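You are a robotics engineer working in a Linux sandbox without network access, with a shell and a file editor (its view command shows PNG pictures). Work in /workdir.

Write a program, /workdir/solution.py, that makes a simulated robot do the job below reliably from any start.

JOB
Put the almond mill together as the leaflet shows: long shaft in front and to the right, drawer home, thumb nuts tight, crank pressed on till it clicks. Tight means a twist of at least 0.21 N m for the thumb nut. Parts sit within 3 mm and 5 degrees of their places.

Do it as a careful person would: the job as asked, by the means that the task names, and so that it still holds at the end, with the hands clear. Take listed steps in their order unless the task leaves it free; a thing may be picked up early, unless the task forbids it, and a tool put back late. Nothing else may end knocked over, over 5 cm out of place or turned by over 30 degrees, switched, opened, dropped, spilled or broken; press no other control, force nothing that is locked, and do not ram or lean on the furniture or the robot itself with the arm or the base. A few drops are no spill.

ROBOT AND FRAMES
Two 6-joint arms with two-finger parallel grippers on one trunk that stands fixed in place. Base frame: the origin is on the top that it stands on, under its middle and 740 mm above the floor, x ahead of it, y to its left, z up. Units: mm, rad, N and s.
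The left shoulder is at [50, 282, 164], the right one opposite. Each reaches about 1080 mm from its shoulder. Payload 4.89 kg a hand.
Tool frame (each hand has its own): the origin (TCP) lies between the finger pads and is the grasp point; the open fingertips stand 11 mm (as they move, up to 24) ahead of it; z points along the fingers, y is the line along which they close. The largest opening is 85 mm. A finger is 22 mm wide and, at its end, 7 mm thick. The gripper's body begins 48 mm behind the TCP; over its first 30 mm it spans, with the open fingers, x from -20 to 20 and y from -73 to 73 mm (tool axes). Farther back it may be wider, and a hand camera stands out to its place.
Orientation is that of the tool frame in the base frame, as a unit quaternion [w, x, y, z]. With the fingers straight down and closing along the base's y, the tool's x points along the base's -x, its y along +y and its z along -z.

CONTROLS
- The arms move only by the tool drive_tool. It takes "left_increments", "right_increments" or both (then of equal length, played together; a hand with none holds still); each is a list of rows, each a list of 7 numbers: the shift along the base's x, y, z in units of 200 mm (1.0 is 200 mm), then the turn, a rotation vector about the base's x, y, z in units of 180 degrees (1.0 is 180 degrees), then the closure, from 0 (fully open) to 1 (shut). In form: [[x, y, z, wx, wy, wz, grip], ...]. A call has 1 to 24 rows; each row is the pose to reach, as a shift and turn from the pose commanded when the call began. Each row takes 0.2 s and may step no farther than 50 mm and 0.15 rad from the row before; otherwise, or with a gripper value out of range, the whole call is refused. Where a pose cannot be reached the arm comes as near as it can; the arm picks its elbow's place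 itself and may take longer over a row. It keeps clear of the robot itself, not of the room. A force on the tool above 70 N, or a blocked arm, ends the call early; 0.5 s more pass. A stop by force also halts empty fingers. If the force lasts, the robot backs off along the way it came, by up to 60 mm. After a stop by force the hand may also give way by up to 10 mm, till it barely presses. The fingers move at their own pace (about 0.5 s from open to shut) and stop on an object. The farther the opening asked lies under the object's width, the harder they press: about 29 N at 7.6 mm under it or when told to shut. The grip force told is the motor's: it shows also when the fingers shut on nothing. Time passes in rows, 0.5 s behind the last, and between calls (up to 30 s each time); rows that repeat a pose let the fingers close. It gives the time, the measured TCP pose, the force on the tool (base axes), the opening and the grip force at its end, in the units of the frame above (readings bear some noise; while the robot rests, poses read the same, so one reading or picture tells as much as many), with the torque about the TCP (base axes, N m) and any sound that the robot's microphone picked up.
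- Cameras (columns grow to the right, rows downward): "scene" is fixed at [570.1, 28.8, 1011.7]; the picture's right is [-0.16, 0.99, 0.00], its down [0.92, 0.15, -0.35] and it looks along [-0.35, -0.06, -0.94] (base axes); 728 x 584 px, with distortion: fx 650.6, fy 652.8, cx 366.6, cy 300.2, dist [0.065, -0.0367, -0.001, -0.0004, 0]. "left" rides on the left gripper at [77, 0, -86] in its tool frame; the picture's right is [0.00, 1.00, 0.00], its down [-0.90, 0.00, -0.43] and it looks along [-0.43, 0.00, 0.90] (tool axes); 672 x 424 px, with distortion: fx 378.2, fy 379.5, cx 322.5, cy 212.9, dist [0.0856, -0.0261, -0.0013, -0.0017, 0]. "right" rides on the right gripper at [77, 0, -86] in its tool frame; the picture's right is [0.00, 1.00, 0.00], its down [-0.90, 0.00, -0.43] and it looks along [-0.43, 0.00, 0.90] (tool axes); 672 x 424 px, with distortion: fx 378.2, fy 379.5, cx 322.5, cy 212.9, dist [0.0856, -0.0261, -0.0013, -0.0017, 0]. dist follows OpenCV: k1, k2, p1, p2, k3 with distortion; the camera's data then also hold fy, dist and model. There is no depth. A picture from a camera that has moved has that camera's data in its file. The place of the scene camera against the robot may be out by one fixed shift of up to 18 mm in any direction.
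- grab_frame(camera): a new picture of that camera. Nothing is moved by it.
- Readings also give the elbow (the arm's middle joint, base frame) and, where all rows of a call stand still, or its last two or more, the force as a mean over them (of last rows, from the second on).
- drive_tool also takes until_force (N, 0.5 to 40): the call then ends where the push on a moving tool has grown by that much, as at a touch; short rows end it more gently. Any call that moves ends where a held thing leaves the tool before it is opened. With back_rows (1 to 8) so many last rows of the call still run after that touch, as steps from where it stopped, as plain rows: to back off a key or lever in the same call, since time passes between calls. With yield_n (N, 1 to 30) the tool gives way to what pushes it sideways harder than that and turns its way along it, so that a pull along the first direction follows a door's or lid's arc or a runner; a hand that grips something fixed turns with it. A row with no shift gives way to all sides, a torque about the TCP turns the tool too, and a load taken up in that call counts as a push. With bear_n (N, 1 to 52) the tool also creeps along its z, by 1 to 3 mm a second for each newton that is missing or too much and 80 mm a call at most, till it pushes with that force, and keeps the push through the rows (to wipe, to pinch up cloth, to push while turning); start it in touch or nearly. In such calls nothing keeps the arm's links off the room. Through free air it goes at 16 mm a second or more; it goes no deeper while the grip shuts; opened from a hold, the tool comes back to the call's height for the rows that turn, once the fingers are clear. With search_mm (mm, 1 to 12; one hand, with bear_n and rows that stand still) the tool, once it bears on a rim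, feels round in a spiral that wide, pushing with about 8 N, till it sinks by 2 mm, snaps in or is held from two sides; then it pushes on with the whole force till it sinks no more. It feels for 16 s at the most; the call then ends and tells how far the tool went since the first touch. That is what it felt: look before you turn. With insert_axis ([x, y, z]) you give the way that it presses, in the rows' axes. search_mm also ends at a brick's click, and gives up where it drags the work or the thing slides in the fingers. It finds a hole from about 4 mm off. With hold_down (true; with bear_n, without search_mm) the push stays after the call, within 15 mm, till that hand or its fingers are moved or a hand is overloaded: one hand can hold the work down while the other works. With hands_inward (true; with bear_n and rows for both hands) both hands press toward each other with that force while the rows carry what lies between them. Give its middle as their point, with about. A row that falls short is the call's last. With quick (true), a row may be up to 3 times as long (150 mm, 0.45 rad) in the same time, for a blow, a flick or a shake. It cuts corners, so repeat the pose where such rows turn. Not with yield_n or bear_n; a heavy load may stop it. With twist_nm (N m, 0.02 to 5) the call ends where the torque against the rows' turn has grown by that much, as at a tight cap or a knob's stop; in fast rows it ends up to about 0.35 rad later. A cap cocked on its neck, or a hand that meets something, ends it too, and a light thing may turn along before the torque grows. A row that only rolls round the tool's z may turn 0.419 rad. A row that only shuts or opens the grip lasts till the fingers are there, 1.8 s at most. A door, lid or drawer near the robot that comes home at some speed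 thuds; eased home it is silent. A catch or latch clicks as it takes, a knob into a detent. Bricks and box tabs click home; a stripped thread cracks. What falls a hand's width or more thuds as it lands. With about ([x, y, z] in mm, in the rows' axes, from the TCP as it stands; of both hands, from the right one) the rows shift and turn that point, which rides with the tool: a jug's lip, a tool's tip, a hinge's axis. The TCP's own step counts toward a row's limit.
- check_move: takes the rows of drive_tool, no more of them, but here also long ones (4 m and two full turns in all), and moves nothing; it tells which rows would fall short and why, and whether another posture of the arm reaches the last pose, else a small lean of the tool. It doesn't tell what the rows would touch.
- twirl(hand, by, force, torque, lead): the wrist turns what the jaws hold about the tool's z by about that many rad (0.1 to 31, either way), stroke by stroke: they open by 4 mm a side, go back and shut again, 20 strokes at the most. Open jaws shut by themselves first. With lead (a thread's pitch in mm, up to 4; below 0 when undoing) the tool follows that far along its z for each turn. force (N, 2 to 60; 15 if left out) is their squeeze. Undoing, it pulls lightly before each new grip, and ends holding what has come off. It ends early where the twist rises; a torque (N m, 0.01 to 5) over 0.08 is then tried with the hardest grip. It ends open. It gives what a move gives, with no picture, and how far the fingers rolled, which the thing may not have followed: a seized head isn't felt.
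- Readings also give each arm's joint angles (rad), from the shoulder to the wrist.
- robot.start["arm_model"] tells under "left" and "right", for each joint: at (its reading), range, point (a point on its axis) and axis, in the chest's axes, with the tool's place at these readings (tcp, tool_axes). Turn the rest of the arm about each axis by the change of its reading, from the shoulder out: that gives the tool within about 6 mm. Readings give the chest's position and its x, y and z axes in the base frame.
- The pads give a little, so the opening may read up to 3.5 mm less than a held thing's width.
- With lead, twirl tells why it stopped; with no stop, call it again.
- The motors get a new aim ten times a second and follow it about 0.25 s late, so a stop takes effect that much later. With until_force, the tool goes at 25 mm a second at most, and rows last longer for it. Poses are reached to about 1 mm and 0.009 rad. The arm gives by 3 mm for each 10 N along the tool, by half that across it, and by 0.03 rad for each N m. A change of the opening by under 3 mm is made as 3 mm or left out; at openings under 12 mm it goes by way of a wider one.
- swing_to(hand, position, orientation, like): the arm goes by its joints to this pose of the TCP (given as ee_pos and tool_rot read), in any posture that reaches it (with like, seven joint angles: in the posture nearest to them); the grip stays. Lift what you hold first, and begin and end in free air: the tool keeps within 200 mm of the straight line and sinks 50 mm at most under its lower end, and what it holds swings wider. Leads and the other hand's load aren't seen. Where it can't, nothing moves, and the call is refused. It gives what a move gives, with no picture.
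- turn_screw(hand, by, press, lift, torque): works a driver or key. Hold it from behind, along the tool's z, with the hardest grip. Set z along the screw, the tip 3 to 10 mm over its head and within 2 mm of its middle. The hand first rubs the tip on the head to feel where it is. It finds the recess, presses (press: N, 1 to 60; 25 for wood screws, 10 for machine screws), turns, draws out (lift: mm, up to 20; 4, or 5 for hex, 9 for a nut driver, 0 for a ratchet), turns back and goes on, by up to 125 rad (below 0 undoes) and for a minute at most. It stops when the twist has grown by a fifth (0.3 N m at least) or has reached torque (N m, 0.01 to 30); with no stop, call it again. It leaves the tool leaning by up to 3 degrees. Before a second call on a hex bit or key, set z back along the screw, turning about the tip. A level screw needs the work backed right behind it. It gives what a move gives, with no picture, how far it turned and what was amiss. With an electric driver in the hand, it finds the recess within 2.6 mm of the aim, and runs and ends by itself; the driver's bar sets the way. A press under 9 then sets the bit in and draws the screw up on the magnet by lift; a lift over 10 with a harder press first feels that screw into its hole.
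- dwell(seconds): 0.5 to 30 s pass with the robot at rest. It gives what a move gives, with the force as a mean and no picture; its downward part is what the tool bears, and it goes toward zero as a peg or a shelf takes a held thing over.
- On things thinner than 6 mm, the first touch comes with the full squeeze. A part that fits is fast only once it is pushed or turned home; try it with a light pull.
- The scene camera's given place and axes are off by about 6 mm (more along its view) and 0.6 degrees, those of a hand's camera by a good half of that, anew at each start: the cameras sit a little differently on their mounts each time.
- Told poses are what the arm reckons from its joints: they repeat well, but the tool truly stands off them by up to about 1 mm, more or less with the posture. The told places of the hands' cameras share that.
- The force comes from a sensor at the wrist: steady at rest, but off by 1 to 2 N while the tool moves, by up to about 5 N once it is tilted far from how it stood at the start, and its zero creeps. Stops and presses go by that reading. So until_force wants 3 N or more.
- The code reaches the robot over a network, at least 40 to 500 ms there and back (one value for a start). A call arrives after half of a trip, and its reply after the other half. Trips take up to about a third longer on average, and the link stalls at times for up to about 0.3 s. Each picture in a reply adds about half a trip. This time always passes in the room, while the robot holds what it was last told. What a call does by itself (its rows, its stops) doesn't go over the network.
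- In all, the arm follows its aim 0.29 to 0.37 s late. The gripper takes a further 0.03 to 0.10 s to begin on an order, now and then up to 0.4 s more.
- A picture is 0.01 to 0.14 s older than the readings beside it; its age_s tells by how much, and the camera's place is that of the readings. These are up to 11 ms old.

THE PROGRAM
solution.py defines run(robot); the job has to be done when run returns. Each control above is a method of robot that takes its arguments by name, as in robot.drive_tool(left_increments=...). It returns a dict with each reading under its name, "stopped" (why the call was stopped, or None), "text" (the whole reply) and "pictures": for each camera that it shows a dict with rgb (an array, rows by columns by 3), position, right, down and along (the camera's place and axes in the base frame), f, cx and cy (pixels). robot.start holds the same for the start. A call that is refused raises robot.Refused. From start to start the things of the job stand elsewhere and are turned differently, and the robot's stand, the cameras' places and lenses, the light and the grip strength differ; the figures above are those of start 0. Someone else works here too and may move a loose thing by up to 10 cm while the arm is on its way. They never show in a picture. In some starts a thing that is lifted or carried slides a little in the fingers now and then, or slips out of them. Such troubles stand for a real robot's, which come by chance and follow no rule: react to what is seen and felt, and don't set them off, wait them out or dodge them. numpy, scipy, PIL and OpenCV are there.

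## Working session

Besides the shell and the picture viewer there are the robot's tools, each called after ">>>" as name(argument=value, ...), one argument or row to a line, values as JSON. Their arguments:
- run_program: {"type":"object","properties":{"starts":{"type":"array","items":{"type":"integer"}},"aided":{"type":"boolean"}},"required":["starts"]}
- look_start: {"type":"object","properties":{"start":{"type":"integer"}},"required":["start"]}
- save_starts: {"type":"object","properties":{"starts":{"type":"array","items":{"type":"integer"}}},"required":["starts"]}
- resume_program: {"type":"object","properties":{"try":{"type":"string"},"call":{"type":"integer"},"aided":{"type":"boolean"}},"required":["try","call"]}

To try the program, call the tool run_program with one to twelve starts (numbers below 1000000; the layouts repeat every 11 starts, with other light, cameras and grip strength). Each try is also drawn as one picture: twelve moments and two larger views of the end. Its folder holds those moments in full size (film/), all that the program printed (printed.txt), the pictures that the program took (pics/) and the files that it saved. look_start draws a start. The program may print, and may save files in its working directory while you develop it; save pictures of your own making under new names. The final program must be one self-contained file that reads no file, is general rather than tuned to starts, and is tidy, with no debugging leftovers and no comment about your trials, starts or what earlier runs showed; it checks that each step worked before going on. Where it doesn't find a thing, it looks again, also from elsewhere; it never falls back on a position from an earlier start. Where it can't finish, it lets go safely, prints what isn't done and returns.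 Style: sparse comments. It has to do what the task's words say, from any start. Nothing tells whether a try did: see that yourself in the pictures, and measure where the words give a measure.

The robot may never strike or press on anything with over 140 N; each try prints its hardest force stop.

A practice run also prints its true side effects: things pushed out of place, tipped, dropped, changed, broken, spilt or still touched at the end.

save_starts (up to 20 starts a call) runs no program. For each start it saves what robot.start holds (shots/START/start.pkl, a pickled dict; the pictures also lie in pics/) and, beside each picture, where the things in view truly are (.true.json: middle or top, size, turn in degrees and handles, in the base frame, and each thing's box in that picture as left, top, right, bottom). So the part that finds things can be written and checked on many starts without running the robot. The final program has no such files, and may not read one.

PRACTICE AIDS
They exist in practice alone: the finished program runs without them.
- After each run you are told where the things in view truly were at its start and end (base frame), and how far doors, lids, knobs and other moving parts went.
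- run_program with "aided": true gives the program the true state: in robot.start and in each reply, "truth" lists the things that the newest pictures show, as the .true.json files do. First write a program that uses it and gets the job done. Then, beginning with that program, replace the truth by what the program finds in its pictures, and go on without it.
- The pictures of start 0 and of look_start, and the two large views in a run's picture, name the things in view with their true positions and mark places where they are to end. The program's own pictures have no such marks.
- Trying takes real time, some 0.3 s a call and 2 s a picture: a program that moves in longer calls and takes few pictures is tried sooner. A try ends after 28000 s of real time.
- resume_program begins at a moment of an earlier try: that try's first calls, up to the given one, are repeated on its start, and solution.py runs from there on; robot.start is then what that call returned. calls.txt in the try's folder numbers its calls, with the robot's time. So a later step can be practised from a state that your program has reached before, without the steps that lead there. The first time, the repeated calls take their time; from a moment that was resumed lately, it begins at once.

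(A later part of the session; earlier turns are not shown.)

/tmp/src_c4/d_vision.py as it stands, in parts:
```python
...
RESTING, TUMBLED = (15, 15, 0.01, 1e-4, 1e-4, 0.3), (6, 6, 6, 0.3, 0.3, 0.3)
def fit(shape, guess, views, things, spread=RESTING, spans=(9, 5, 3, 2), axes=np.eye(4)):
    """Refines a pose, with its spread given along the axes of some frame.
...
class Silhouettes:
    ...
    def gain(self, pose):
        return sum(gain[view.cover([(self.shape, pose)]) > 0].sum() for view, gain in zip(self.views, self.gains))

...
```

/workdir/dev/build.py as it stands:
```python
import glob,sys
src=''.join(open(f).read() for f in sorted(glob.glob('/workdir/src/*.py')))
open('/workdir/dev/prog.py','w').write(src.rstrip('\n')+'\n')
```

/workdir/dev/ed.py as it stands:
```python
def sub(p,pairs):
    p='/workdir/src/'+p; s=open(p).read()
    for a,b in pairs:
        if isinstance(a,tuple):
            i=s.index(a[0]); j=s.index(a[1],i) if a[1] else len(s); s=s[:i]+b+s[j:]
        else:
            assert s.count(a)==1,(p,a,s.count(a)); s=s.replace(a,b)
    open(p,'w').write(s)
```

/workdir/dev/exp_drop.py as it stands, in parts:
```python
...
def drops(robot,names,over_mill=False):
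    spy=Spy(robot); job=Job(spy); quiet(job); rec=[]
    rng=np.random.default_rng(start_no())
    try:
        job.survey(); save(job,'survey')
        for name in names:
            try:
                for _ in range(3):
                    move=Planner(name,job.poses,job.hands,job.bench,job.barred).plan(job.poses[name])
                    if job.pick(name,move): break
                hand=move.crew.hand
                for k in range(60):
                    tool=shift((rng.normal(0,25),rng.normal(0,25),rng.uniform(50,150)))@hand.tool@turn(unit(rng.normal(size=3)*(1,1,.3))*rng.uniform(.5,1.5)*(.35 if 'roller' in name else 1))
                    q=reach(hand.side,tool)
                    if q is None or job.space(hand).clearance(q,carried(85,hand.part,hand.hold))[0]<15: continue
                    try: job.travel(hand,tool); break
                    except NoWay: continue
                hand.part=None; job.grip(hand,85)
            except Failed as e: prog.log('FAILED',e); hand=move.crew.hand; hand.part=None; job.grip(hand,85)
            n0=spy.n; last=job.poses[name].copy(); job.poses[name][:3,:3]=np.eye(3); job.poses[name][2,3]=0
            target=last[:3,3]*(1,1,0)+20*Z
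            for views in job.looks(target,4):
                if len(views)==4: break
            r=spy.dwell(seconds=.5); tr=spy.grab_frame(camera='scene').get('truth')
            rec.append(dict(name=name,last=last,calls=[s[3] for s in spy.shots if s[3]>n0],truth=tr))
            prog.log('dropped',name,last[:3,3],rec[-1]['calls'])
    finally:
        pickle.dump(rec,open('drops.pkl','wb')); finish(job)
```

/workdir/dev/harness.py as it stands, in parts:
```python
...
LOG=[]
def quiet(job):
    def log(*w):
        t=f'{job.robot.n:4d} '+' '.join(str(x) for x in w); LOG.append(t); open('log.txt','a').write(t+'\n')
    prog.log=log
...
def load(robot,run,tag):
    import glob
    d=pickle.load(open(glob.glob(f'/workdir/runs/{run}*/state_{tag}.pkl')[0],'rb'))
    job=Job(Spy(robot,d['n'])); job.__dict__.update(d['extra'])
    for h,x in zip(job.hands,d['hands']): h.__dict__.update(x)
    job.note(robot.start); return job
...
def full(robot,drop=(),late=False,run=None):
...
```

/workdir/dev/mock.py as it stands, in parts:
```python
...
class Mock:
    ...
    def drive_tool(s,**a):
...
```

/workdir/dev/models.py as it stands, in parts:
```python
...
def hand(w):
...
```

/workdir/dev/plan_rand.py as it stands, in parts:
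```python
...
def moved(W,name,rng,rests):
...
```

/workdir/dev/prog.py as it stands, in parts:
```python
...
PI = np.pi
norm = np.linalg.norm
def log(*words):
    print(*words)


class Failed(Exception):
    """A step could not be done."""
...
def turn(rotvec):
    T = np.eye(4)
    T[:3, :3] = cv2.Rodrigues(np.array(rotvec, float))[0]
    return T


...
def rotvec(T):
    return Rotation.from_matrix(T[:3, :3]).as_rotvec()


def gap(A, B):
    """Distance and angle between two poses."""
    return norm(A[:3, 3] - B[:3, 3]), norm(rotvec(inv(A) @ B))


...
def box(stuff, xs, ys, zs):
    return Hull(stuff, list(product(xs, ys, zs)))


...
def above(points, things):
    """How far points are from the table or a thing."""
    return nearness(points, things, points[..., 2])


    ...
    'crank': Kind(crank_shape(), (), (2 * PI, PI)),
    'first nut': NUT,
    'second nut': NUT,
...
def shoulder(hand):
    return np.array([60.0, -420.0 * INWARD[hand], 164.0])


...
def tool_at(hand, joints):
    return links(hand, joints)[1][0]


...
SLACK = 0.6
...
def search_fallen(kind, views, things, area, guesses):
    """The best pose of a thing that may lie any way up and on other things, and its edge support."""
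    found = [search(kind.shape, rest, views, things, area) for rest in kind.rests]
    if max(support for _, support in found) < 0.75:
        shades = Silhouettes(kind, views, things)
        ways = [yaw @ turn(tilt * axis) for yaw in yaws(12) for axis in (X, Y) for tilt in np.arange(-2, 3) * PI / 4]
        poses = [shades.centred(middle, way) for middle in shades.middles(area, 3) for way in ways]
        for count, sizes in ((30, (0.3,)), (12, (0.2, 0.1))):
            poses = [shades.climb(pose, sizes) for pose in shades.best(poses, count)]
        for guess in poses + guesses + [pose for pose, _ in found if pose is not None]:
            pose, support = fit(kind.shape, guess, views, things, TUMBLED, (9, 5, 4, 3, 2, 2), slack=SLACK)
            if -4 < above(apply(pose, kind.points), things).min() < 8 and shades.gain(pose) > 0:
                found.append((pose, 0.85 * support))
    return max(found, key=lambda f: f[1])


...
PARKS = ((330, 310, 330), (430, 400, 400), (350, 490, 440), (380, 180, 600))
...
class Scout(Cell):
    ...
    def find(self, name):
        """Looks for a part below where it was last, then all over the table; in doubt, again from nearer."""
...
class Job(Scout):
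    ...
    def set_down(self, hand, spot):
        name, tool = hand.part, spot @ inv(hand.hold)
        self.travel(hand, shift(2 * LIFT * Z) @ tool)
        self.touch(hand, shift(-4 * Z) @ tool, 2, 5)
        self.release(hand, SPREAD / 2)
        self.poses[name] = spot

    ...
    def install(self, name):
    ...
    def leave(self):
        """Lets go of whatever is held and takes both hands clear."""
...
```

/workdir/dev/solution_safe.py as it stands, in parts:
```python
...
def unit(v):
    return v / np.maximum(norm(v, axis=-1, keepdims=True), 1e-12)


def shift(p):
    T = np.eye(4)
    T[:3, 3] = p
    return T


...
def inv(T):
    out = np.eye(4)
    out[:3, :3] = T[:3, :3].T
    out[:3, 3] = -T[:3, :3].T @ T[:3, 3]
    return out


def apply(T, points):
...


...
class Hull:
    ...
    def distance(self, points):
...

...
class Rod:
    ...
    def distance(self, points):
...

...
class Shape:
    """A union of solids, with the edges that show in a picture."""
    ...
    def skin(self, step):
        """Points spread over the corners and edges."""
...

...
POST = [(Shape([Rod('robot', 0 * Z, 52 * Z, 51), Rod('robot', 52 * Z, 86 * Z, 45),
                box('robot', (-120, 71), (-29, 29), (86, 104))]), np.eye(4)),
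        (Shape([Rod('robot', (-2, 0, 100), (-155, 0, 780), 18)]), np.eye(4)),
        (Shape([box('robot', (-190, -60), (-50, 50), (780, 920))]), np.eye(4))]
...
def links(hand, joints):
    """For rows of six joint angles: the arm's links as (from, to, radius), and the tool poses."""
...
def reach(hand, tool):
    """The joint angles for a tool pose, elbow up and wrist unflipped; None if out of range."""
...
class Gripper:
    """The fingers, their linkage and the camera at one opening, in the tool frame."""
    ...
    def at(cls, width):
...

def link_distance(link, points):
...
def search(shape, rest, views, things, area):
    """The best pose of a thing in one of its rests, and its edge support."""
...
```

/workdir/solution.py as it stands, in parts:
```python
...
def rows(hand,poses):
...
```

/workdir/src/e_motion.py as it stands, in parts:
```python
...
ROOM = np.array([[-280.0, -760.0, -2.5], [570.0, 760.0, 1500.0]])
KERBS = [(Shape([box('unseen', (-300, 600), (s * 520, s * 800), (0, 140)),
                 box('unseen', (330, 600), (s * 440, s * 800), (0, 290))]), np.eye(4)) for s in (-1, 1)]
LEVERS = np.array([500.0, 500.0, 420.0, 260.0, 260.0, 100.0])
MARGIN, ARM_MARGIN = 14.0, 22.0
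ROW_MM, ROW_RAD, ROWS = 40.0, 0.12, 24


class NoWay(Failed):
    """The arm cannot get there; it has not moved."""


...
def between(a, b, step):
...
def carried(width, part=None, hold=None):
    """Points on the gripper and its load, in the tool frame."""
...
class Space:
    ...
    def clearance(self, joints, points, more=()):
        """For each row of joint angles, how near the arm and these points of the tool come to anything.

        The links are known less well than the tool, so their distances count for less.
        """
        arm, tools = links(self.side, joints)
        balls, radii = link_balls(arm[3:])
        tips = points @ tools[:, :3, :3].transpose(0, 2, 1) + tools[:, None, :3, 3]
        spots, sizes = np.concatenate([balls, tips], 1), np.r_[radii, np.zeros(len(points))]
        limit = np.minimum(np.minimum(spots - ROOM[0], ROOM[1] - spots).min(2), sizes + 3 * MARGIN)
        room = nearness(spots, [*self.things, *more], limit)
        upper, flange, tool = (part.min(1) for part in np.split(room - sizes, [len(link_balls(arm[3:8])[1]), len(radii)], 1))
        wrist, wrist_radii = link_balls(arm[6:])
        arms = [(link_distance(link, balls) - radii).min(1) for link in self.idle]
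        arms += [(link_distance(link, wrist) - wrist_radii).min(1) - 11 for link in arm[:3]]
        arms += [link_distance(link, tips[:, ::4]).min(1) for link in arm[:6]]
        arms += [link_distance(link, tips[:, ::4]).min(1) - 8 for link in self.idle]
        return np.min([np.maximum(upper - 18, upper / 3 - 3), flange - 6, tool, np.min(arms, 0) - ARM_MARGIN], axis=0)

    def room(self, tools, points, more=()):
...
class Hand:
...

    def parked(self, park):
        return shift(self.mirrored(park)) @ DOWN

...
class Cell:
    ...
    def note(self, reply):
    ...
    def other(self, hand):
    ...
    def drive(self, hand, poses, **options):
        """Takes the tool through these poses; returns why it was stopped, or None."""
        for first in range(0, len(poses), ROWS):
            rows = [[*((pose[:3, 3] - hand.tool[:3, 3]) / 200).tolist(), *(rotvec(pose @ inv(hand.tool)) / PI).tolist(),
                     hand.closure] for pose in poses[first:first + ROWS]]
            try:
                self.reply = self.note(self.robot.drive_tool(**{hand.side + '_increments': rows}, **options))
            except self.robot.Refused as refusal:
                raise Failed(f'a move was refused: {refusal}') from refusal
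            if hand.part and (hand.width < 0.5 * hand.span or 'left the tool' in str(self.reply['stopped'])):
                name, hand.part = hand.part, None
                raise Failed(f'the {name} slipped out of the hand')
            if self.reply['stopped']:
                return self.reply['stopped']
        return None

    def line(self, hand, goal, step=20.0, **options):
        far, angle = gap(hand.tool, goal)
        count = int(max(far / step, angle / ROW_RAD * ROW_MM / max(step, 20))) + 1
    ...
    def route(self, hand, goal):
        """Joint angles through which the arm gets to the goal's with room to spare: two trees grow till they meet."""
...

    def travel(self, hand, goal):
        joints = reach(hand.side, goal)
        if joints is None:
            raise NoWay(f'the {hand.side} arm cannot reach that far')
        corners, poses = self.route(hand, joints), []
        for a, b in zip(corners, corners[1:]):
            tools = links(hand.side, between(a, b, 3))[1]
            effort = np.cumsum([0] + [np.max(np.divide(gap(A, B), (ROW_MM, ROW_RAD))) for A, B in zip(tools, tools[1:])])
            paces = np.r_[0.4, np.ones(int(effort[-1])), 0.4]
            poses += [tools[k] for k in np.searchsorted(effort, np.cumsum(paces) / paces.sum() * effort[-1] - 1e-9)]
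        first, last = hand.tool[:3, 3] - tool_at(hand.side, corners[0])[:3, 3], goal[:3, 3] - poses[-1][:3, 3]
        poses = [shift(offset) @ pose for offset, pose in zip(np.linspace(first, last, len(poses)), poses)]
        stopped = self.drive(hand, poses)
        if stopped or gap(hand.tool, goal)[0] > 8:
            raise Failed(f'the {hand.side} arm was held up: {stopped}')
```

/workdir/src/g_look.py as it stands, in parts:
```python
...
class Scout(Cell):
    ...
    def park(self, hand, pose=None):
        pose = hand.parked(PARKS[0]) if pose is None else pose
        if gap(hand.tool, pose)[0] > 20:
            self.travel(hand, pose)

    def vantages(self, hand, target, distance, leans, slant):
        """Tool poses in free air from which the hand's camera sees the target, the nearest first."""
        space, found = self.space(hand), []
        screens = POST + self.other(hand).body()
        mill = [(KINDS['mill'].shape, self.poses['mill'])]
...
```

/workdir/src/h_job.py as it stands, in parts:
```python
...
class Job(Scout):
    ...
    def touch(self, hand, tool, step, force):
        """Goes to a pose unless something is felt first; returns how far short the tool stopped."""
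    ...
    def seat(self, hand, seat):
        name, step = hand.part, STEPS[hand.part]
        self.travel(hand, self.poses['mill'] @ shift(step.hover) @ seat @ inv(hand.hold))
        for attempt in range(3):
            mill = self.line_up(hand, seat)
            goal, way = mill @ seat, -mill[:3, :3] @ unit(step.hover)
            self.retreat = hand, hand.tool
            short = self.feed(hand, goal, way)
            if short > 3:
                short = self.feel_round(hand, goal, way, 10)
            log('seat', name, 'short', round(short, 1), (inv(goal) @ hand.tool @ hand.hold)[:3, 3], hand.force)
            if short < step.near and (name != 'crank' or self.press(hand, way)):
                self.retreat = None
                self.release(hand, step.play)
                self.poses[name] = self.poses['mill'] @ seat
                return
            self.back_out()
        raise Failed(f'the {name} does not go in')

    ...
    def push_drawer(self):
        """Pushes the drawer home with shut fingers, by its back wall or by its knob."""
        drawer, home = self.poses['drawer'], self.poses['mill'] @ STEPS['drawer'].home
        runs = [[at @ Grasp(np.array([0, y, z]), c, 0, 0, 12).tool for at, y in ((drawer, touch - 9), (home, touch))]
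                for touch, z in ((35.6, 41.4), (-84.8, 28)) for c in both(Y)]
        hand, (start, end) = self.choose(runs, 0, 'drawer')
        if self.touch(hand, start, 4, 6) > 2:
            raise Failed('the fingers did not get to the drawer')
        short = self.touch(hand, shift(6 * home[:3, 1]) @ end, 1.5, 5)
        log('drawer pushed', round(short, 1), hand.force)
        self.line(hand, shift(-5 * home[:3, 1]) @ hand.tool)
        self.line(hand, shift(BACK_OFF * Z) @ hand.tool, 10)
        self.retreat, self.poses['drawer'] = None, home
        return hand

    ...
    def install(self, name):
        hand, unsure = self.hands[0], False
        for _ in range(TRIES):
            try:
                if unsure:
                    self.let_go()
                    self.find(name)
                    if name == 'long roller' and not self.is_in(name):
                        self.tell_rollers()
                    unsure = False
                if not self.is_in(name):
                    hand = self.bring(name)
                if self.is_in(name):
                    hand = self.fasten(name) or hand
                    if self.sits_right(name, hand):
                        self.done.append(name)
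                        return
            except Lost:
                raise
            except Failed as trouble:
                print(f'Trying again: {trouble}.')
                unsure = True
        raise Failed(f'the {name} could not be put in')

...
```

```bash
cd /workdir && cp dev/solution_safe.py solution.py && cat > dev/probe.py <<'EOF'
import sys,re,collections; sys.path.insert(0,'/workdir/dev')
from harness import *
P=pickle.load(open('/workdir/runs/031_start1/probe.pkl','rb'))
G=Gripper.at(85); sol=G.whole.solids
groups={'pads':sol[:2],'fing':sol[2:10],'body':sol[10:12],'box':sol[12:13],'cam':sol[13:]}
groups={k:Shape(v).skin(5) for k,v in groups.items()}
def table(side,T,idle):
    q=reach(side,T)
    if q is None: return None
    arm,_=links(side,q); other='left' if side=='right' else 'right'; iarm,it=links(other,idle)
    obs={f'post{i}{j}':(lambda p,s=s:s.distance(p)) for i,(S,_) in enumerate(POST) for j,s in enumerate(S.solids)}
    obs.update({f'own{k}':(lambda p,l=l:link_distance(l,p[None])[0]) for k,l in enumerate(arm[:6])})
    obs.update({f'idle{k}':(lambda p,l=l:link_distance(l,p[None])[0]) for k,l in enumerate(iarm)})
    obs['idleG']=lambda p:G.whole.distance(apply(inv(it[0]),p))
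    mine={k:(apply(T,v),0) for k,v in groups.items()}
    for k in range(3,9):
        a,b,r=arm[k]; mine[f'L{k}']=(a+np.linspace(0,1,30)[:,None]*(b-a),r)
    out={}
    for m,(p,r) in mine.items():
        for o,f in obs.items():
            if m[0]=='L' and o.startswith('own') and (int(o[3:])>2 or int(m[1:])<6): continue
            out[m,o]=float((f(p)-r).min())
    return out
def events():
    for side,A,B,text,idle in P:
        m=re.search(r'\(row (\d+): ([^;]*); short by ([\d.]+) mm',text)
        if not m: yield side,B,None,idle,A; continue
        if m[1]!='12': yield side,None,'early '+m[2],idle,A; continue
        d=unit(B[:3,3]-A[:3,3]); yield side,shift(-float(m[3])*d)@B,m[2],idle,A
if __name__=='__main__':
    print(collections.Counter(e[2] for e in events()))
    res=collections.defaultdict(list); rec=[]
    for side,T,why,idle,A in events():
        if T is None: continue
        t=table(side,T,idle)
        if t is None: continue
        rec.append((side,T,why,t))
        if why and 'meet' in why:
            k=min(t,key=t.get); res[k].append(t[k])
    pickle.dump(rec,open('/tmp/rec.pkl','wb'))
    for k,v in sorted(res.items()): print(k,len(v),np.percentile(v,[0,10,50,90,100]).round(0))
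EOF
OMP_NUM_THREADS=1 timeout 500 python3 dev/probe.py
```

```text
Counter({"the arm would meet the robot's body": 533, None: 122, 'early joint 6 at its end (1 is at the shoulder)': 97, 'the arm would meet the other arm': 32, 'joint 6 at its end (1 is at the shoulder)': 29, 'joint 3 at its end (1 is at the shoulder)': 10, "early the arm would meet the robot's body": 8, "the arm can't take that pose from this posture": 1})
('L4', 'post10') 1 [-1. -1. -1. -1. -1.]
('L6', 'own1') 18 [30. 30. 31. 32. 33.]
('L7', 'idle3') 1 [-2. -2. -2. -2. -2.]
('L7', 'idle7') 3 [1. 1. 1. 3. 3.]
('L7', 'own2') 5 [28. 28. 29. 31. 31.]
('L7', 'post10') 21 [-8. -6. -5. -0.  5.]
('L8', 'idle3') 12 [ 3.  4.  7. 29. 46.]
('L8', 'idle4') 3 [38. 38. 38. 46. 48.]
('L8', 'idle7') 4 [-4. -4. -2. -1.  0.]
('L8', 'idleG') 1 [-14. -14. -14. -14. -14.]
('L8', 'post02') 1 [-8. -8. -8. -8. -8.]
('L8', 'post10') 41 [-4. -3. -1.  3.  6.]
('body', 'post02') 5 [-9. -9. -8. -1.  4.]
('body', 'post10') 5 [-7. -6. -3. -1. -1.]
('box', 'own2') 3 [23. 24. 25. 27. 27.]
('box', 'post10') 26 [-17. -11.  -3.   1.   3.]
('cam', 'idle3') 1 [-1. -1. -1. -1. -1.]
('cam', 'own2') 27 [-1.  4. 17. 20. 22.]
('cam', 'post01') 1 [-4. -4. -4. -4. -4.]
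('cam', 'post02') 1 [-6. -6. -6. -6. -6.]
('cam', 'post10') 48 [-5. -4. -2. -0. 15.]
('fing', 'idle3') 1 [13. 13. 13. 13. 13.]
('fing', 'idleG') 1 [-21. -21. -21. -21. -21.]
('fing', 'own1') 10 [16. 17. 19. 23. 29.]
('fing', 'own2') 66 [ 1. 10. 22. 28. 30.]
('fing', 'post00') 1 [0. 0. 0. 0. 0.]
('fing', 'post01') 4 [-11. -10.  -9.  -8.  -8.]
('fing', 'post02') 33 [-9. -9. -8.  1. 16.]
('fing', 'post10') 84 [-4. -1.  2.  3. 41.]
('pads', 'own0') 2 [28. 28. 31. 34. 35.]
('pads', 'own1') 18 [ 7. 16. 20. 22. 23.]
('pads', 'own2') 50 [ 6. 11. 21. 26. 28.]
('pads', 'post00') 3 [-1. -1. -1.  4.  5.]
('pads', 'post01') 8 [-10. -10.  -9.   1.   2.]
('pads', 'post02') 20 [-9. -9. -4. -1. 12.]
('pads', 'post10') 33 [0. 1. 3. 4. 5.]
```

```bash
cd /workdir && cat > dev/probe2.py <<'EOF'
import sys; sys.path.insert(0,'/workdir/dev')
from probe import *
rec=pickle.load(open('/tmp/rec.pkl','rb'))
for side,T,why,t in rec:
    if not(why and 'meet' in why): continue
    k=min(t,key=t.get)
    if k[1] in('own2','own1','own0') and k[0] in groups:
        q=reach(side,T); arm,_=links(side,q); a,b,r=arm[int(k[1][3])]
        p=apply(T,groups[k[0]]); d=link_distance(arm[int(k[1][3])],p[None])[0]; i=d.argmin()
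        s=unit(arm[2][1][0]-arm[2][0][0]); ah=INWARD[side]*np.cross(s,Z); w=p[i]-shoulder(side)
        print(k[1],k[0],round(t[k]),groups[k[0]][i].round(),np.array([w@ah,w@s,w[2]]).round())
EOF
OMP_NUM_THREADS=1 timeout 500 python3 dev/probe2.py | sort -k1,1 -k2,2 -k3,3n | awk 'NR%3==0' 
```

```text
own1 fing 16 [ 14. -74. -41.] [78. 10. 32.]
own1 fing 18 [-14. -74. -41.] [82. -6. -2.]
own1 fing 21 [ -8. -54.   4.] [84. 16. 11.]
own1 fing 29 [  0. -74. -41.] [ 93.  -4. -12.]
own1 pads 17 [-11. -49.   8.] [ 81.   9. -41.]
own1 pads 18 [-8. 49. 11.] [81.  4. 24.]
own1 pads 20 [-11. -49.   8.] [ 83. -13. -32.]
own1 pads 21 [-8. 49. 11.] [78. 21. 45.]
own1 pads 22 [ -8. -49.  11.] [74. 30. 52.]
own1 pads 23 [  8. -49.  11.] [76. 36. 39.]
own2 box 27 [ -62.   22. -112.] [ 87. 123.  21.]
own2 cam 1 [ 98.  14. -98.] [62. 72. 10.]
own2 cam 8 [ 90.  14. -80.] [69. 73. 14.]
own2 cam 13 [ 89. -14. -78.] [ 61. 109.  43.]
own2 cam 16 [ 89.  -7. -78.] [71. 98. 33.]
own2 cam 17 [ 89. -14. -78.] [ 48. 142.  63.]
own2 cam 17 [ 98. -14. -98.] [ 77. 109.  18.]
own2 cam 18 [ 89. -14. -78.] [ 77. 131.  23.]
own2 cam 19 [ 89. -14. -78.] [ 79. 150. -17.]
own2 cam 22 [ 101.  -14. -104.] [84. 71.  5.]
own2 fing 7 [  8. -54.   2.] [69. 81.  1.]
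own2 fing 8 [ 20.  56. -30.] [ 57. 192.  -4.]
own2 fing 11 [-14.  74. -41.] [ 71.  61. -20.]
own2 fing 13 [ 14.  74. -41.] [ 69.  63. -29.]
own2 fing 15 [  8. -54.   4.] [ 76.  51. -14.]
own2 fing 16 [ 14.  74. -43.] [77. 95. 10.]
own2 fing 18 [-14. -74. -41.] [80. 30. -3.]
own2 fing 20 [ 14.  74. -41.] [82. 84.  3.]
own2 fing 20 [-14. -73. -54.] [ 80. 102. -20.]
own2 fing 21 [-8. 54.  4.] [ 78. 175.  13.]
own2 fing 22 [-14.  70. -80.] [ 84. 106.  -6.]
own2 fing 23 [  8. -54.   4.] [ 83. 166.  10.]
own2 fing 23 [ 14. -74. -41.] [ 70. 165. -46.]
own2 fing 24 [-14. -70. -80.] [ 85. 158. -14.]
own2 fing 25 [ 14. -69. -88.] [ 85. 115. -17.]
own2 fing 25 [-20. -56. -30.] [87. 30.  6.]
own2 fing 26 [-14. -70. -35.] [ 87. 165.   8.]
own2 fing 27 [ 14.  72. -64.] [ 89. 131. -12.]
own2 fing 27 [-14.  72. -64.] [ 89. 130.  -8.]
own2 fing 28 [-14. -70. -80.] [ 90. 148.  -9.]
own2 fing 29 [ 14.  74. -48.] [ 91. 117.  -7.]
own2 fing 30 [ -8. -55.  -1.] [ 91. 151.  12.]
own2 pads 9 [  8. -49.  11.] [70. 69. 12.]
own2 pads 11 [-11.  42.   8.] [ 40. 211.  16.]
own2 pads 15 [ -5. -49.  11.] [67. 98. 38.]
own2 pads 16 [-11.  49.   8.] [ 64. 196.   2.]
own2 pads 17 [  8. -42.  11.] [ 78. 109.  11.]
own2 pads 18 [ -5. -49.  11.] [ 66. 101.  46.]
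own2 pads 19 [-11.  49.   8.] [81. 95.  5.]
own2 pads 20 [-11. -49.   8.] [ 67. 192. -23.]
own2 pads 21 [ 8. 49. 11.] [ 82.  29. -12.]
own2 pads 21 [-11. -49.   8.] [ 79. 104. -25.]
own2 pads 22 [ 11. -49.   8.] [ 84. 111. -10.]
own2 pads 23 [ 0. 49. 11.] [ 80. 156. -27.]
own2 pads 23 [11. 49.  8.] [ 65. 107. -55.]
own2 pads 24 [11. 42.  8.] [ 79. 170. -29.]
own2 pads 26 [ -8. -49.  11.] [ 80. 145.  36.]
own2 pads 27 [-11.  49.   8.] [ 86. 118.  20.]
```

```bash
cd /workdir && cat > dev/probe3.py <<'EOF'
import sys; sys.path.insert(0,'/workdir/dev')
from probe import *
from scipy.optimize import least_squares
rec=pickle.load(open('/tmp/rec.pkl','rb'))
ev=[];ok=[]
for side,T,why,t in rec:
    k=min(t,key=t.get)
    if k[1] in('own2','own1','own0') and k[0] in groups:
        q=reach(side,T); arm,_=links(side,q)
        s=unit(arm[2][1][0]-arm[2][0][0]); ah=INWARD[side]*np.cross(s,Z); M=np.c_[ah,s,Z]
        P_={g:(apply(T,v)-shoulder(side))@M for g,v in groups.items()}
        up=unit(arm[3][1][0]-arm[3][0][0])@M
        (ev if why and 'meet' in why else ok).append((P_,up,k,t[k],why))
print(len(ev),len(ok))
res=collections.defaultdict(list)
for P_,up,k,d,why in ev:
    c={'hub':np.array([0,138,0.]),'sh':np.array([0,0,0.]),'low':np.array([0,0,-82.]),'base':np.array([0,0,-164.])}
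    t={(g,n):norm(p-v,axis=1).min() for g,p in P_.items() for n,v in c.items()}
    m=min(t,key=t.get); res[m].append(t[m])
for k,v in sorted(res.items()): print(k,len(v),np.percentile(v,[0,10,50,90,100]).round(0))
print([ (k,round(d)) for _,_,k,d,why in ok if d<30 and why is None])
EOF
OMP_NUM_THREADS=1 timeout 500 python3 dev/probe3.py
```

```text
176 0
('box', 'hub') 2 [87. 87. 89. 90. 90.]
('cam', 'hub') 26 [79. 79. 82. 85. 87.]
('cam', 'sh') 2 [ 90.  91.  98. 105. 107.]
('fing', 'hub') 53 [79. 88. 89. 91. 95.]
('fing', 'low') 2 [ 87.  88.  93.  98. 100.]
('fing', 'sh') 19 [82. 86. 90. 92. 97.]
('pads', 'hub') 41 [83. 84. 87. 91. 98.]
('pads', 'low') 10 [ 73.  76.  85. 104. 106.]
('pads', 'sh') 21 [84. 85. 89. 95. 99.]
[]
```

```bash
cd /workdir/dev && cat > /tmp/e1.py <<'EOF'
from ed import sub
sub('e_motion.py',[
("""KERBS = [(Shape([box('unseen', (-300, 600), (s * 520, s * 800), (0, 140)),
""","""KERBS = [(Shape([box('unseen', (-300, 600), (s * 520, s * 800), (0, 140)),
                 box('unseen', (130, 600), (s * 440, s * 800), (0, 60)),
"""),
("MARGIN, ARM_MARGIN = 14.0, 22.0","MARGIN, ARM_MARGIN, HUB = 14.0, 22.0, 69.0"),
("""        arms += [link_distance(link, tips[:, ::4]).min(1) - 8 for link in self.idle]
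""","""        arms += [link_distance(link, tips[:, ::4]).min(1) - 8 for link in self.idle]
        arms += [norm(tips - hub[:, None], axis=2).min(1) - HUB for hub, _, _ in arm[2:4]]
"""),
("""    def parked(self, park):
""","""    def rows(self, poses):
        \"\"\"The argument that takes the tool through these poses.\"\"\"
        moves = [np.r_[(pose - self.tool)[:3, 3] / 200, rotvec(pose @ inv(self.tool)) / PI, self.closure] for pose in poses]
        return {self.side + '_increments': np.array(moves).tolist()}

    def parked(self, park):
"""),
(("            rows = [[*((pose[:3, 3]","            except self.robot.Refused"),
"""            try:
                self.reply = self.note(self.robot.drive_tool(**hand.rows(poses[first:first + ROWS]), **options))
"""),
("""            if self.reply['stopped']:
                return self.reply['stopped']
        return None
""","""            if self.reply['stopped']:
                return self.reply['stopped']
            if 'out of reach' in self.reply['text']:
                return GUARDED
        return None
"""),
("""ROW_MM, ROW_RAD, ROWS = 40.0, 0.12, 24
""","""ROW_MM, ROW_RAD, ROWS = 40.0, 0.12, 24
GUARDED = 'the arm keeps clear of the robot'
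"""),
(("    def travel(self, hand, goal):",None),
'''    def step_clear(self, hand):
        """Takes the roomiest short step that the arm's own guard allows."""
        space, points = self.space(hand), carried(hand.width, hand.part, hand.hold)
        ways = unit(np.array([way for way in product((-1, 0, 1), repeat=3) if any(way)]))
        steps = [[shift(far * way) @ hand.tool for far in (8, 16, 32)] for way in ways]
        for room, step in sorted(((space.room(step, points), step) for step in steps), key=lambda s: -s[0]):
            if room > 0 and 'fall short' not in self.robot.check_move(**hand.rows(step))['text']:
                log('step clear', (step[-1] - hand.tool)[:3, 3], room)
                self.drive(hand, step)
                return

    def way_to(self, hand, goal):
        """Evenly paced tool poses along a route."""
        joints = reach(hand.side, goal)
        if joints is None:
            raise NoWay(f'the {hand.side} arm cannot reach that far')
        corners, poses = self.route(hand, joints), []
        for a, b in zip(corners, corners[1:]):
            tools = links(hand.side, between(a, b, 3))[1]
            effort = np.cumsum([0] + [np.max(np.divide(gap(A, B), (ROW_MM, ROW_RAD))) for A, B in zip(tools, tools[1:])])
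            paces = np.r_[0.4, np.ones(int(effort[-1])), 0.4]
            poses += [tools[k] for k in np.searchsorted(effort, np.cumsum(paces) / paces.sum() * effort[-1] - 1e-9)]
        first, last = hand.tool[:3, 3] - tool_at(hand.side, corners[0])[:3, 3], goal[:3, 3] - poses[-1][:3, 3]
        return [shift(offset) @ pose for offset, pose in zip(np.linspace(first, last, len(poses)), poses)]

    def travel(self, hand, goal):
        for _ in range(3):
            stopped = self.drive(hand, self.way_to(hand, goal))
            if stopped != GUARDED:
                break
            self.step_clear(hand)
        if stopped or gap(hand.tool, goal)[0] > 8:
            raise Failed(f'the {hand.side} arm was held up: {stopped}')


'''),
('''    """The arm cannot get there; it has not moved."""''','''    """The arm cannot get there."""'''),
])
sub('g_look.py',[
("""        if gap(hand.tool, pose)[0] > 20:
            self.travel(hand, pose)
""","""        if gap(hand.tool, pose)[0] > 20:
            try:
                self.travel(hand, pose)
            except NoWay:
                self.travel(self.other(hand), self.other(hand).parked(PARKS[1]))
                self.travel(hand, pose)
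"""),
])
sub('d_vision.py',[
("""        for guess in poses + guesses + [pose for pose, _ in found if pose is not None]:
            pose, support = fit(kind.shape, guess, views, things, TUMBLED, (9, 5, 4, 3, 2, 2), slack=SLACK)
            if -4 < above(apply(pose, kind.points), things).min() < 8 and shades.gain(pose) > 0:
                found.append((pose, 0.85 * support))
""","""
        def settle(guess):
            pose, support = fit(kind.shape, guess, views, things, TUMBLED, (9, 5, 4, 3, 2, 2), slack=SLACK)
            lies = -4 < above(apply(pose, kind.points), things).min() < 8 and shades.gain(pose) > 0
            return (pose, 0.85 * support) if lies else (None, 0)

        found += [settle(guess) for guess in poses + guesses + [pose for pose, _ in found if pose is not None]]
        best = max(found, key=lambda f: f[1])[0]
        found += [] if best is None else [settle(best @ turn(PI * Z))]
"""),
])
sub('h_job.py',[
("        for attempt in range(3):","        for _ in range(3):"),
("""        short = self.touch(hand, shift(6 * home[:3, 1]) @ end, 1.5, 5)
        log('drawer pushed', round(short, 1), hand.force)
""","""        self.touch(hand, shift(6 * home[:3, 1]) @ end, 1.5, 5)
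        log('drawer pushed', (hand.tool - end)[:3, 3], hand.force)
"""),
("""    except Failed as trouble:
        print(f'Stopped: {trouble}.')
""","""    except Exception as trouble:
        log(__import__('traceback').format_exc())
        print(f'Stopped: {trouble}.')
"""),
])
EOF
python3 /tmp/e1.py 2>&1 || PYTHONPATH=. python3 /tmp/e1.py; cd .. && python3 dev/build.py && cat dev/plan_all.py && grep -n "is not None" src/h_job.py
```

```text
Traceback (most recent call last):
  File "/tmp/e1.py", line 1, in <module>
    from ed import sub
ModuleNotFoundError: No module named 'ed'
import sys; sys.path.insert(0,'/workdir/dev')
from mock import *
import prog,time
hands=[Hand(s) for s in INWARD]
def desc(m):
    return f"{m.crew.hand.side[0]}{m.crew.cost and PARKS.index(tuple(int(abs(v)) for v in m.crew.park[:3,3]))} r{m.room:.1f} t{np.degrees(lean(m.grasp.tool)):.0f}"+(f" s{np.degrees(lean(m.seat@m.grasp.tool)):.0f}" if m.seat is not None else f" ->{m.spot[:2,3].round()}")
for s in eval(sys.argv[1]):
    W=world(s); mill=W['mill']; out=[]
    P=np.array([W[n][:2,3] for n in STEPS]); bench=np.c_[P.min(0)+35,P.max(0)-25]
    for name,step in STEPS.items():
        t=time.time(); o=name[:2]+' '
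        for k in range(3):
            try: m=Planner(name,W,hands,[]).plan(W[name])
            except NoWay: o+='NONE'; break
            o+=desc(m)+' '
            if m.seat is not None: break
            W[name]=m.spot
        out.append(o+'%.0fs'%(time.time()-t))
        W[name]=mill@step.home
        if name=='crank': W[name]=W[name]@turn(-PI/2*X)
    print(s,' | '.join(out),flush=True)
252:            stiff = not stiff and (self.drive(hand, self.rolls(hand, 2 * SWING), twist_nm=TIGHT / 2) is not None
269:        spread = np.r_[3, 3, 1, 0.05 - 0.0499 * (axis if axis is not None and name != 'crank' else np.zeros(3))]
```

```bash
cd /workdir && sed -i 's/            except Failed as trouble:\n                print(f.While/XX/' src/h_job.py && python3 - <<'EOF'
import sys; sys.path.insert(0,'dev')
from ed import sub
sub('h_job.py',[("""            except Failed as trouble:
                print(f'While leaving""","""            except Exception as trouble:
                print(f'While leaving""")])
EOF
python3 dev/build.py && (OMP_NUM_THREADS=1 timeout 550 python3 dev/plan_all.py "range(0,11,2)" > /tmp/p1.txt 2>&1 & OMP_NUM_THREADS=1 timeout 550 python3 dev/plan_all.py "range(1,11,2)" > /tmp/p2.txt 2>&1; wait); cat /tmp/p1.txt /tmp/p2.txt | sort -n
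```

```text
0 dr r0.0 r5.0 t0 s0 1s | lo l0.0 r5.0 t20 s0 0s | sh l0.0 r4.1 t50 s10 1s | ho r0.0 r5.0 t10 s10 0s | fi l0.0 r5.0 t0 s0 0s | se l0.0 r5.0 t0 s0 0s | cr l0.0 r5.0 t10 s40 1s | li r0.0 r5.0 t0 s0 0s
1 dr l0.0 r5.0 t0 s0 0s | lo r0.0 r5.0 t30 s10 0s | sh r0.0 r5.0 t0 s0 0s | ho l0.0 r5.0 t0 s0 0s | fi r0.0 r5.0 t15 s15 0s | se r0.0 r5.0 t0 s0 0s | cr r0.0 r3.1 t40 s70 3s | li l0.0 r5.0 t15 s15 0s
2 dr l0.0 r5.0 t0 s0 0s | lo r0.0 r5.0 t10 s10 0s | sh r0.0 r5.0 t0 s0 0s | ho l0.0 r5.0 t0 s0 0s | fi r0.0 r5.0 t15 s15 0s | se r0.0 r5.0 t0 s0 0s | cr r0.0 r3.1 t40 s70 4s | li l0.0 r5.0 t30 s30 1s
3 dr r0.0 r5.0 t0 s0 1s | lo l0.0 r5.0 t20 s0 0s | sh l0.0 r5.0 t40 s0 0s | ho r0.0 r5.0 t0 s0 0s | fi r0.0 r5.0 t15 s15 0s | se l0.0 r5.0 t0 s0 0s | cr l0.0 r5.0 t0 s30 0s | li r0.0 r5.0 t15 s15 1s
4 dr l0.0 r5.0 t0 s0 0s | lo r0.0 r5.0 t20 s0 0s | sh r0.0 r5.0 t0 s0 0s | ho l0.0 r5.0 t10 s10 0s | fi r0.0 r5.0 t0 s0 0s | se r0.0 r5.0 t0 s0 0s | cr r0.0 r4.6 t30 s60 4s | li l0.0 r5.0 t30 s30 1s
5 dr l0.0 r5.0 t0 s0 0s | lo r0.0 r5.0 t10 s10 0s | sh r0.0 r5.0 t0 s0 0s | ho l0.0 r5.0 t10 s10 0s | fi r0.0 r5.0 t0 s0 0s | se r0.0 r5.0 t15 s15 1s | cr r0.0 r4.9 t30 ->[  50. -165.] r0.0 r5.0 t20 s35 21s | li l0.0 r5.0 t15 s15 0s
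6 dr l0.0 r5.0 t0 s0 0s | lo r0.0 r5.0 t10 s10 0s | sh r0.0 r5.0 t0 s0 0s | ho l0.0 r5.0 t0 s0 0s | fi r0.0 r5.0 t15 s15 1s | se r0.0 r5.0 t0 s0 0s | cr r0.0 r4.6 t20 ->[  50. -165.] r0.0 r5.0 t10 s40 8s | li l0.0 r5.0 t30 s30 1s
7 dr l0.0 r5.0 t10 s10 1s | lo r0.0 r5.0 t10 s10 0s | sh r0.0 r5.0 t0 s0 0s | ho l0.0 r5.0 t0 s0 0s | fi r0.0 r5.0 t15 s15 0s | se r0.0 r5.0 t0 s0 0s | cr l3 r4.6 t30 s0 2s | li l0.0 r5.0 t30 s30 1s
8 dr l0.0 r5.0 t0 s0 0s | lo r0.0 r5.0 t0 s0 0s | sh r0.0 r5.0 t0 s0 0s | ho l0.0 r5.0 t0 s0 0s | fi r0.0 r5.0 t15 s15 0s | se r0.0 r5.0 t0 s0 0s | cr l3 r4.6 t30 s0 2s | li l0.0 r5.0 t30 s30 1s
9 dr l0.0 r4.4 t0 s0 1s | lo r0.0 r5.0 t10 s10 0s | sh r0.0 r5.0 t0 s0 0s | ho l0.0 r5.0 t0 s0 0s | fi r0.0 r5.0 t15 s15 1s | se r0.0 r5.0 t15 s15 1s | cr l3 r4.3 t40 s5 4s | li l0.0 r5.0 t30 s30 1s
10 dr l0.0 r5.0 t0 s0 0s | lo r0.0 r5.0 t10 s10 0s | sh r0.0 r5.0 t0 s0 0s | ho l0.0 r5.0 t0 s0 0s | fi r0.0 r5.0 t15 s15 0s | se r0.0 r5.0 t0 s0 0s | cr r0.0 r3.1 t40 s70 4s | li l0.0 r5.0 t30 s30 1s
```

```bash
cd /workdir && cat > solution.py <<'EOF'
import sys; sys.path.insert(0,'/workdir/dev')
from harness import *
def run(robot):
    job=load(robot,'028_start1','hopper'); quiet(job); h=job.hands[1]
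    h.closure=1.0; h.part='first nut'; h.span=h.width
    h.hold=inv(h.tool)@shift((30,54,17)); job.note(robot.start); job.origin=shift((30,54,0))
    try:
        job.set_down(h,shift((65,-150,0))@turn(0.6*Z))
        job.find('first nut'); job.install('first nut')
    finally: print('\n'.join(LOG[:25]))
    job.leave()
EOF
```

```text
(no output)
```

>>> resume_program(
  try="028_start1",
  call=202,
)

```text
start 1: the program ran to its end; ended at 838 s after 137 calls; force stops 0; side effects: none; picture: runs/032_start1/film.png
truly, at the start (base frame, mm): flour drawer middle [88.0, 171.0, 21.0], turned -90.0 degrees; short shaft roller middle [278.0, -147.0, 30.0], turned -10.0 degrees; long shaft roller middle [191.0, -152.0, 30.0], turned 4.0 degrees; mill hopper middle [290.0, 158.0, 28.0], turned -155.0 degrees; thumb nut middle [-2.0, -77.0, 9.0], turned -88.0 degrees; thumb nut middle [47.0, -84.0, 9.0], turned -101.0 degrees; mill crank middle [62.0, -278.0, 9.0], turned -21.0 degrees; leaflet middle [499.0, 94.0, 133.0], turned -91.0 degrees
truly, at the end (base frame, mm): flour drawer middle [205.0, 10.0, 29.0], turned -90.0 degrees; short shaft roller middle [237.0, 10.0, 98.0], turned -1.0 degrees; long shaft roller middle [192.0, -13.0, 98.0], turned 180.0 degrees; mill hopper middle [214.0, 9.0, 153.0], turned 90.0 degrees; hopper lid middle [216.0, 338.0, 17.0], turned -122.0 degrees; thumb nut middle [-2.0, -77.0, 9.0], turned -88.0 degrees; thumb nut middle [215.0, 78.0, 137.0], turned 19.0 degrees; mill crank middle [62.0, -278.0, 9.0], turned -21.0 degrees; leaflet middle [499.0, 94.0, 133.0], turned -91.0 degrees; roller rest middle [237.0, -138.0, 7.0], turned -102.0 degrees; gun barrel middle [280.0, -580.0, 45.0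], turned -90.0 degrees; round nozzle middle [175.0, -524.0, 22.0], turned -90.0 degrees; nozzle block middle [175.0, -560.0, 11.0], turned -90.0 degrees; star nozzle middle [175.0, -596.0, 22.0], turned -90.0 degrees
 146   [146] extra {'every row is in reach': ''}
 146 step clear [22.63 22.63  0.  ] 5.062884278066775
 158 spot first nut [  65.  -150.     8.3] 3 (array([  66.57, -147.97,    8.3 ]), 0, -0.0) 0.67
 164 spot first nut [  66.57 -147.97    8.3 ] 3 (array([  66.73, -147.78,    8.3 ]), 0, -0.0) 0.74
 164 plan first nut right [330. 310. 330.] room 5.0 lean 0 0
 167 glance first nut 41.3 [-0.66  1.01  0.62] 0.0 0.73
 171 glance first nut 27.6 [ 0.4  -0.35 -0.3 ] 0.0 0.8
 175   held (array([-0.25, -0.25, -1.05]), array([0.13, 0.36, 0.  ]), 0.55) (array([-2.74, -0.33,  1.55]), array([ 0.07, -1.34,  0.03]), 0.76)
 175   mill [ 0.48  1.04 -0.39] 0.75
 177   held (array([-0.01,  0.14,  0.06]), array([-0.11,  0.78, -0.  ]), 0.79) (array([-0.31,  0.14,  0.39]), array([-0.14,  0.65,  0.  ]), 0.77)
 177   mill [ 0.51  0.95 -0.37] 0.76
 180   [180] drive_tool stopped: stopped in row 2 (right hand): it sank and bears again, or is held from two sides; the commanded pose is now the measured one
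 180   [180] extra {'the right tool went since the first touch': [-0.5, -0.6, -8.6]}
 180 seat first nut short -1.2 [ 1.26 -1.02 -1.21] [-0.4 -0.4  1. ]
 182 choose right 2.360058183532317
 184   mill [ 0.34 -1.23 -0.45] 0.65
 190   stroke False 27.6 0.04 [-4.4  0.1  0.7] [-0.7   0.86 -0.41]
 194   stroke False 28.0 0.03 [-3.3  0.7  0.6] [-0.3   1.26 -0.01]
 198   stroke False 27.3 0.02 [-0.6  5.6  0.2] [-0.9   0.46 -0.81]
 202   stroke False 27.6 0.04 [-0.4  3.6  0. ] [-1.3  -0.04 -0.71]
 206   stroke False 27.6 0.05 [ 2.9 -0.8  0.1] [-1.2  -0.14  0.19]
 210   stroke False 27.3 0.01 [3.  3.6 0.1] [-1.5  -0.74 -0.11]
 214   stroke False 28.0 0.03 [-0.4  0.2 -0.1] [-1.4  -0.04 -0.01]
 218   stroke False 27.6 0.04 [-0.5  0.1 -0.1] [-1.5   0.06 -0.01]
 222   stroke False 27.6 0.01 [ 0.1 -0.6  0.3] [-1.6  -0.24 -0.31]
```

```bash
cd /workdir && cat > dev/driver_plain.py <<'EOF'
import sys; sys.path.insert(0,'/workdir/dev')
from harness import full
def run(robot):
    full(robot)
EOF
cp dev/driver_plain.py solution.py
```

```text
(no output)
```

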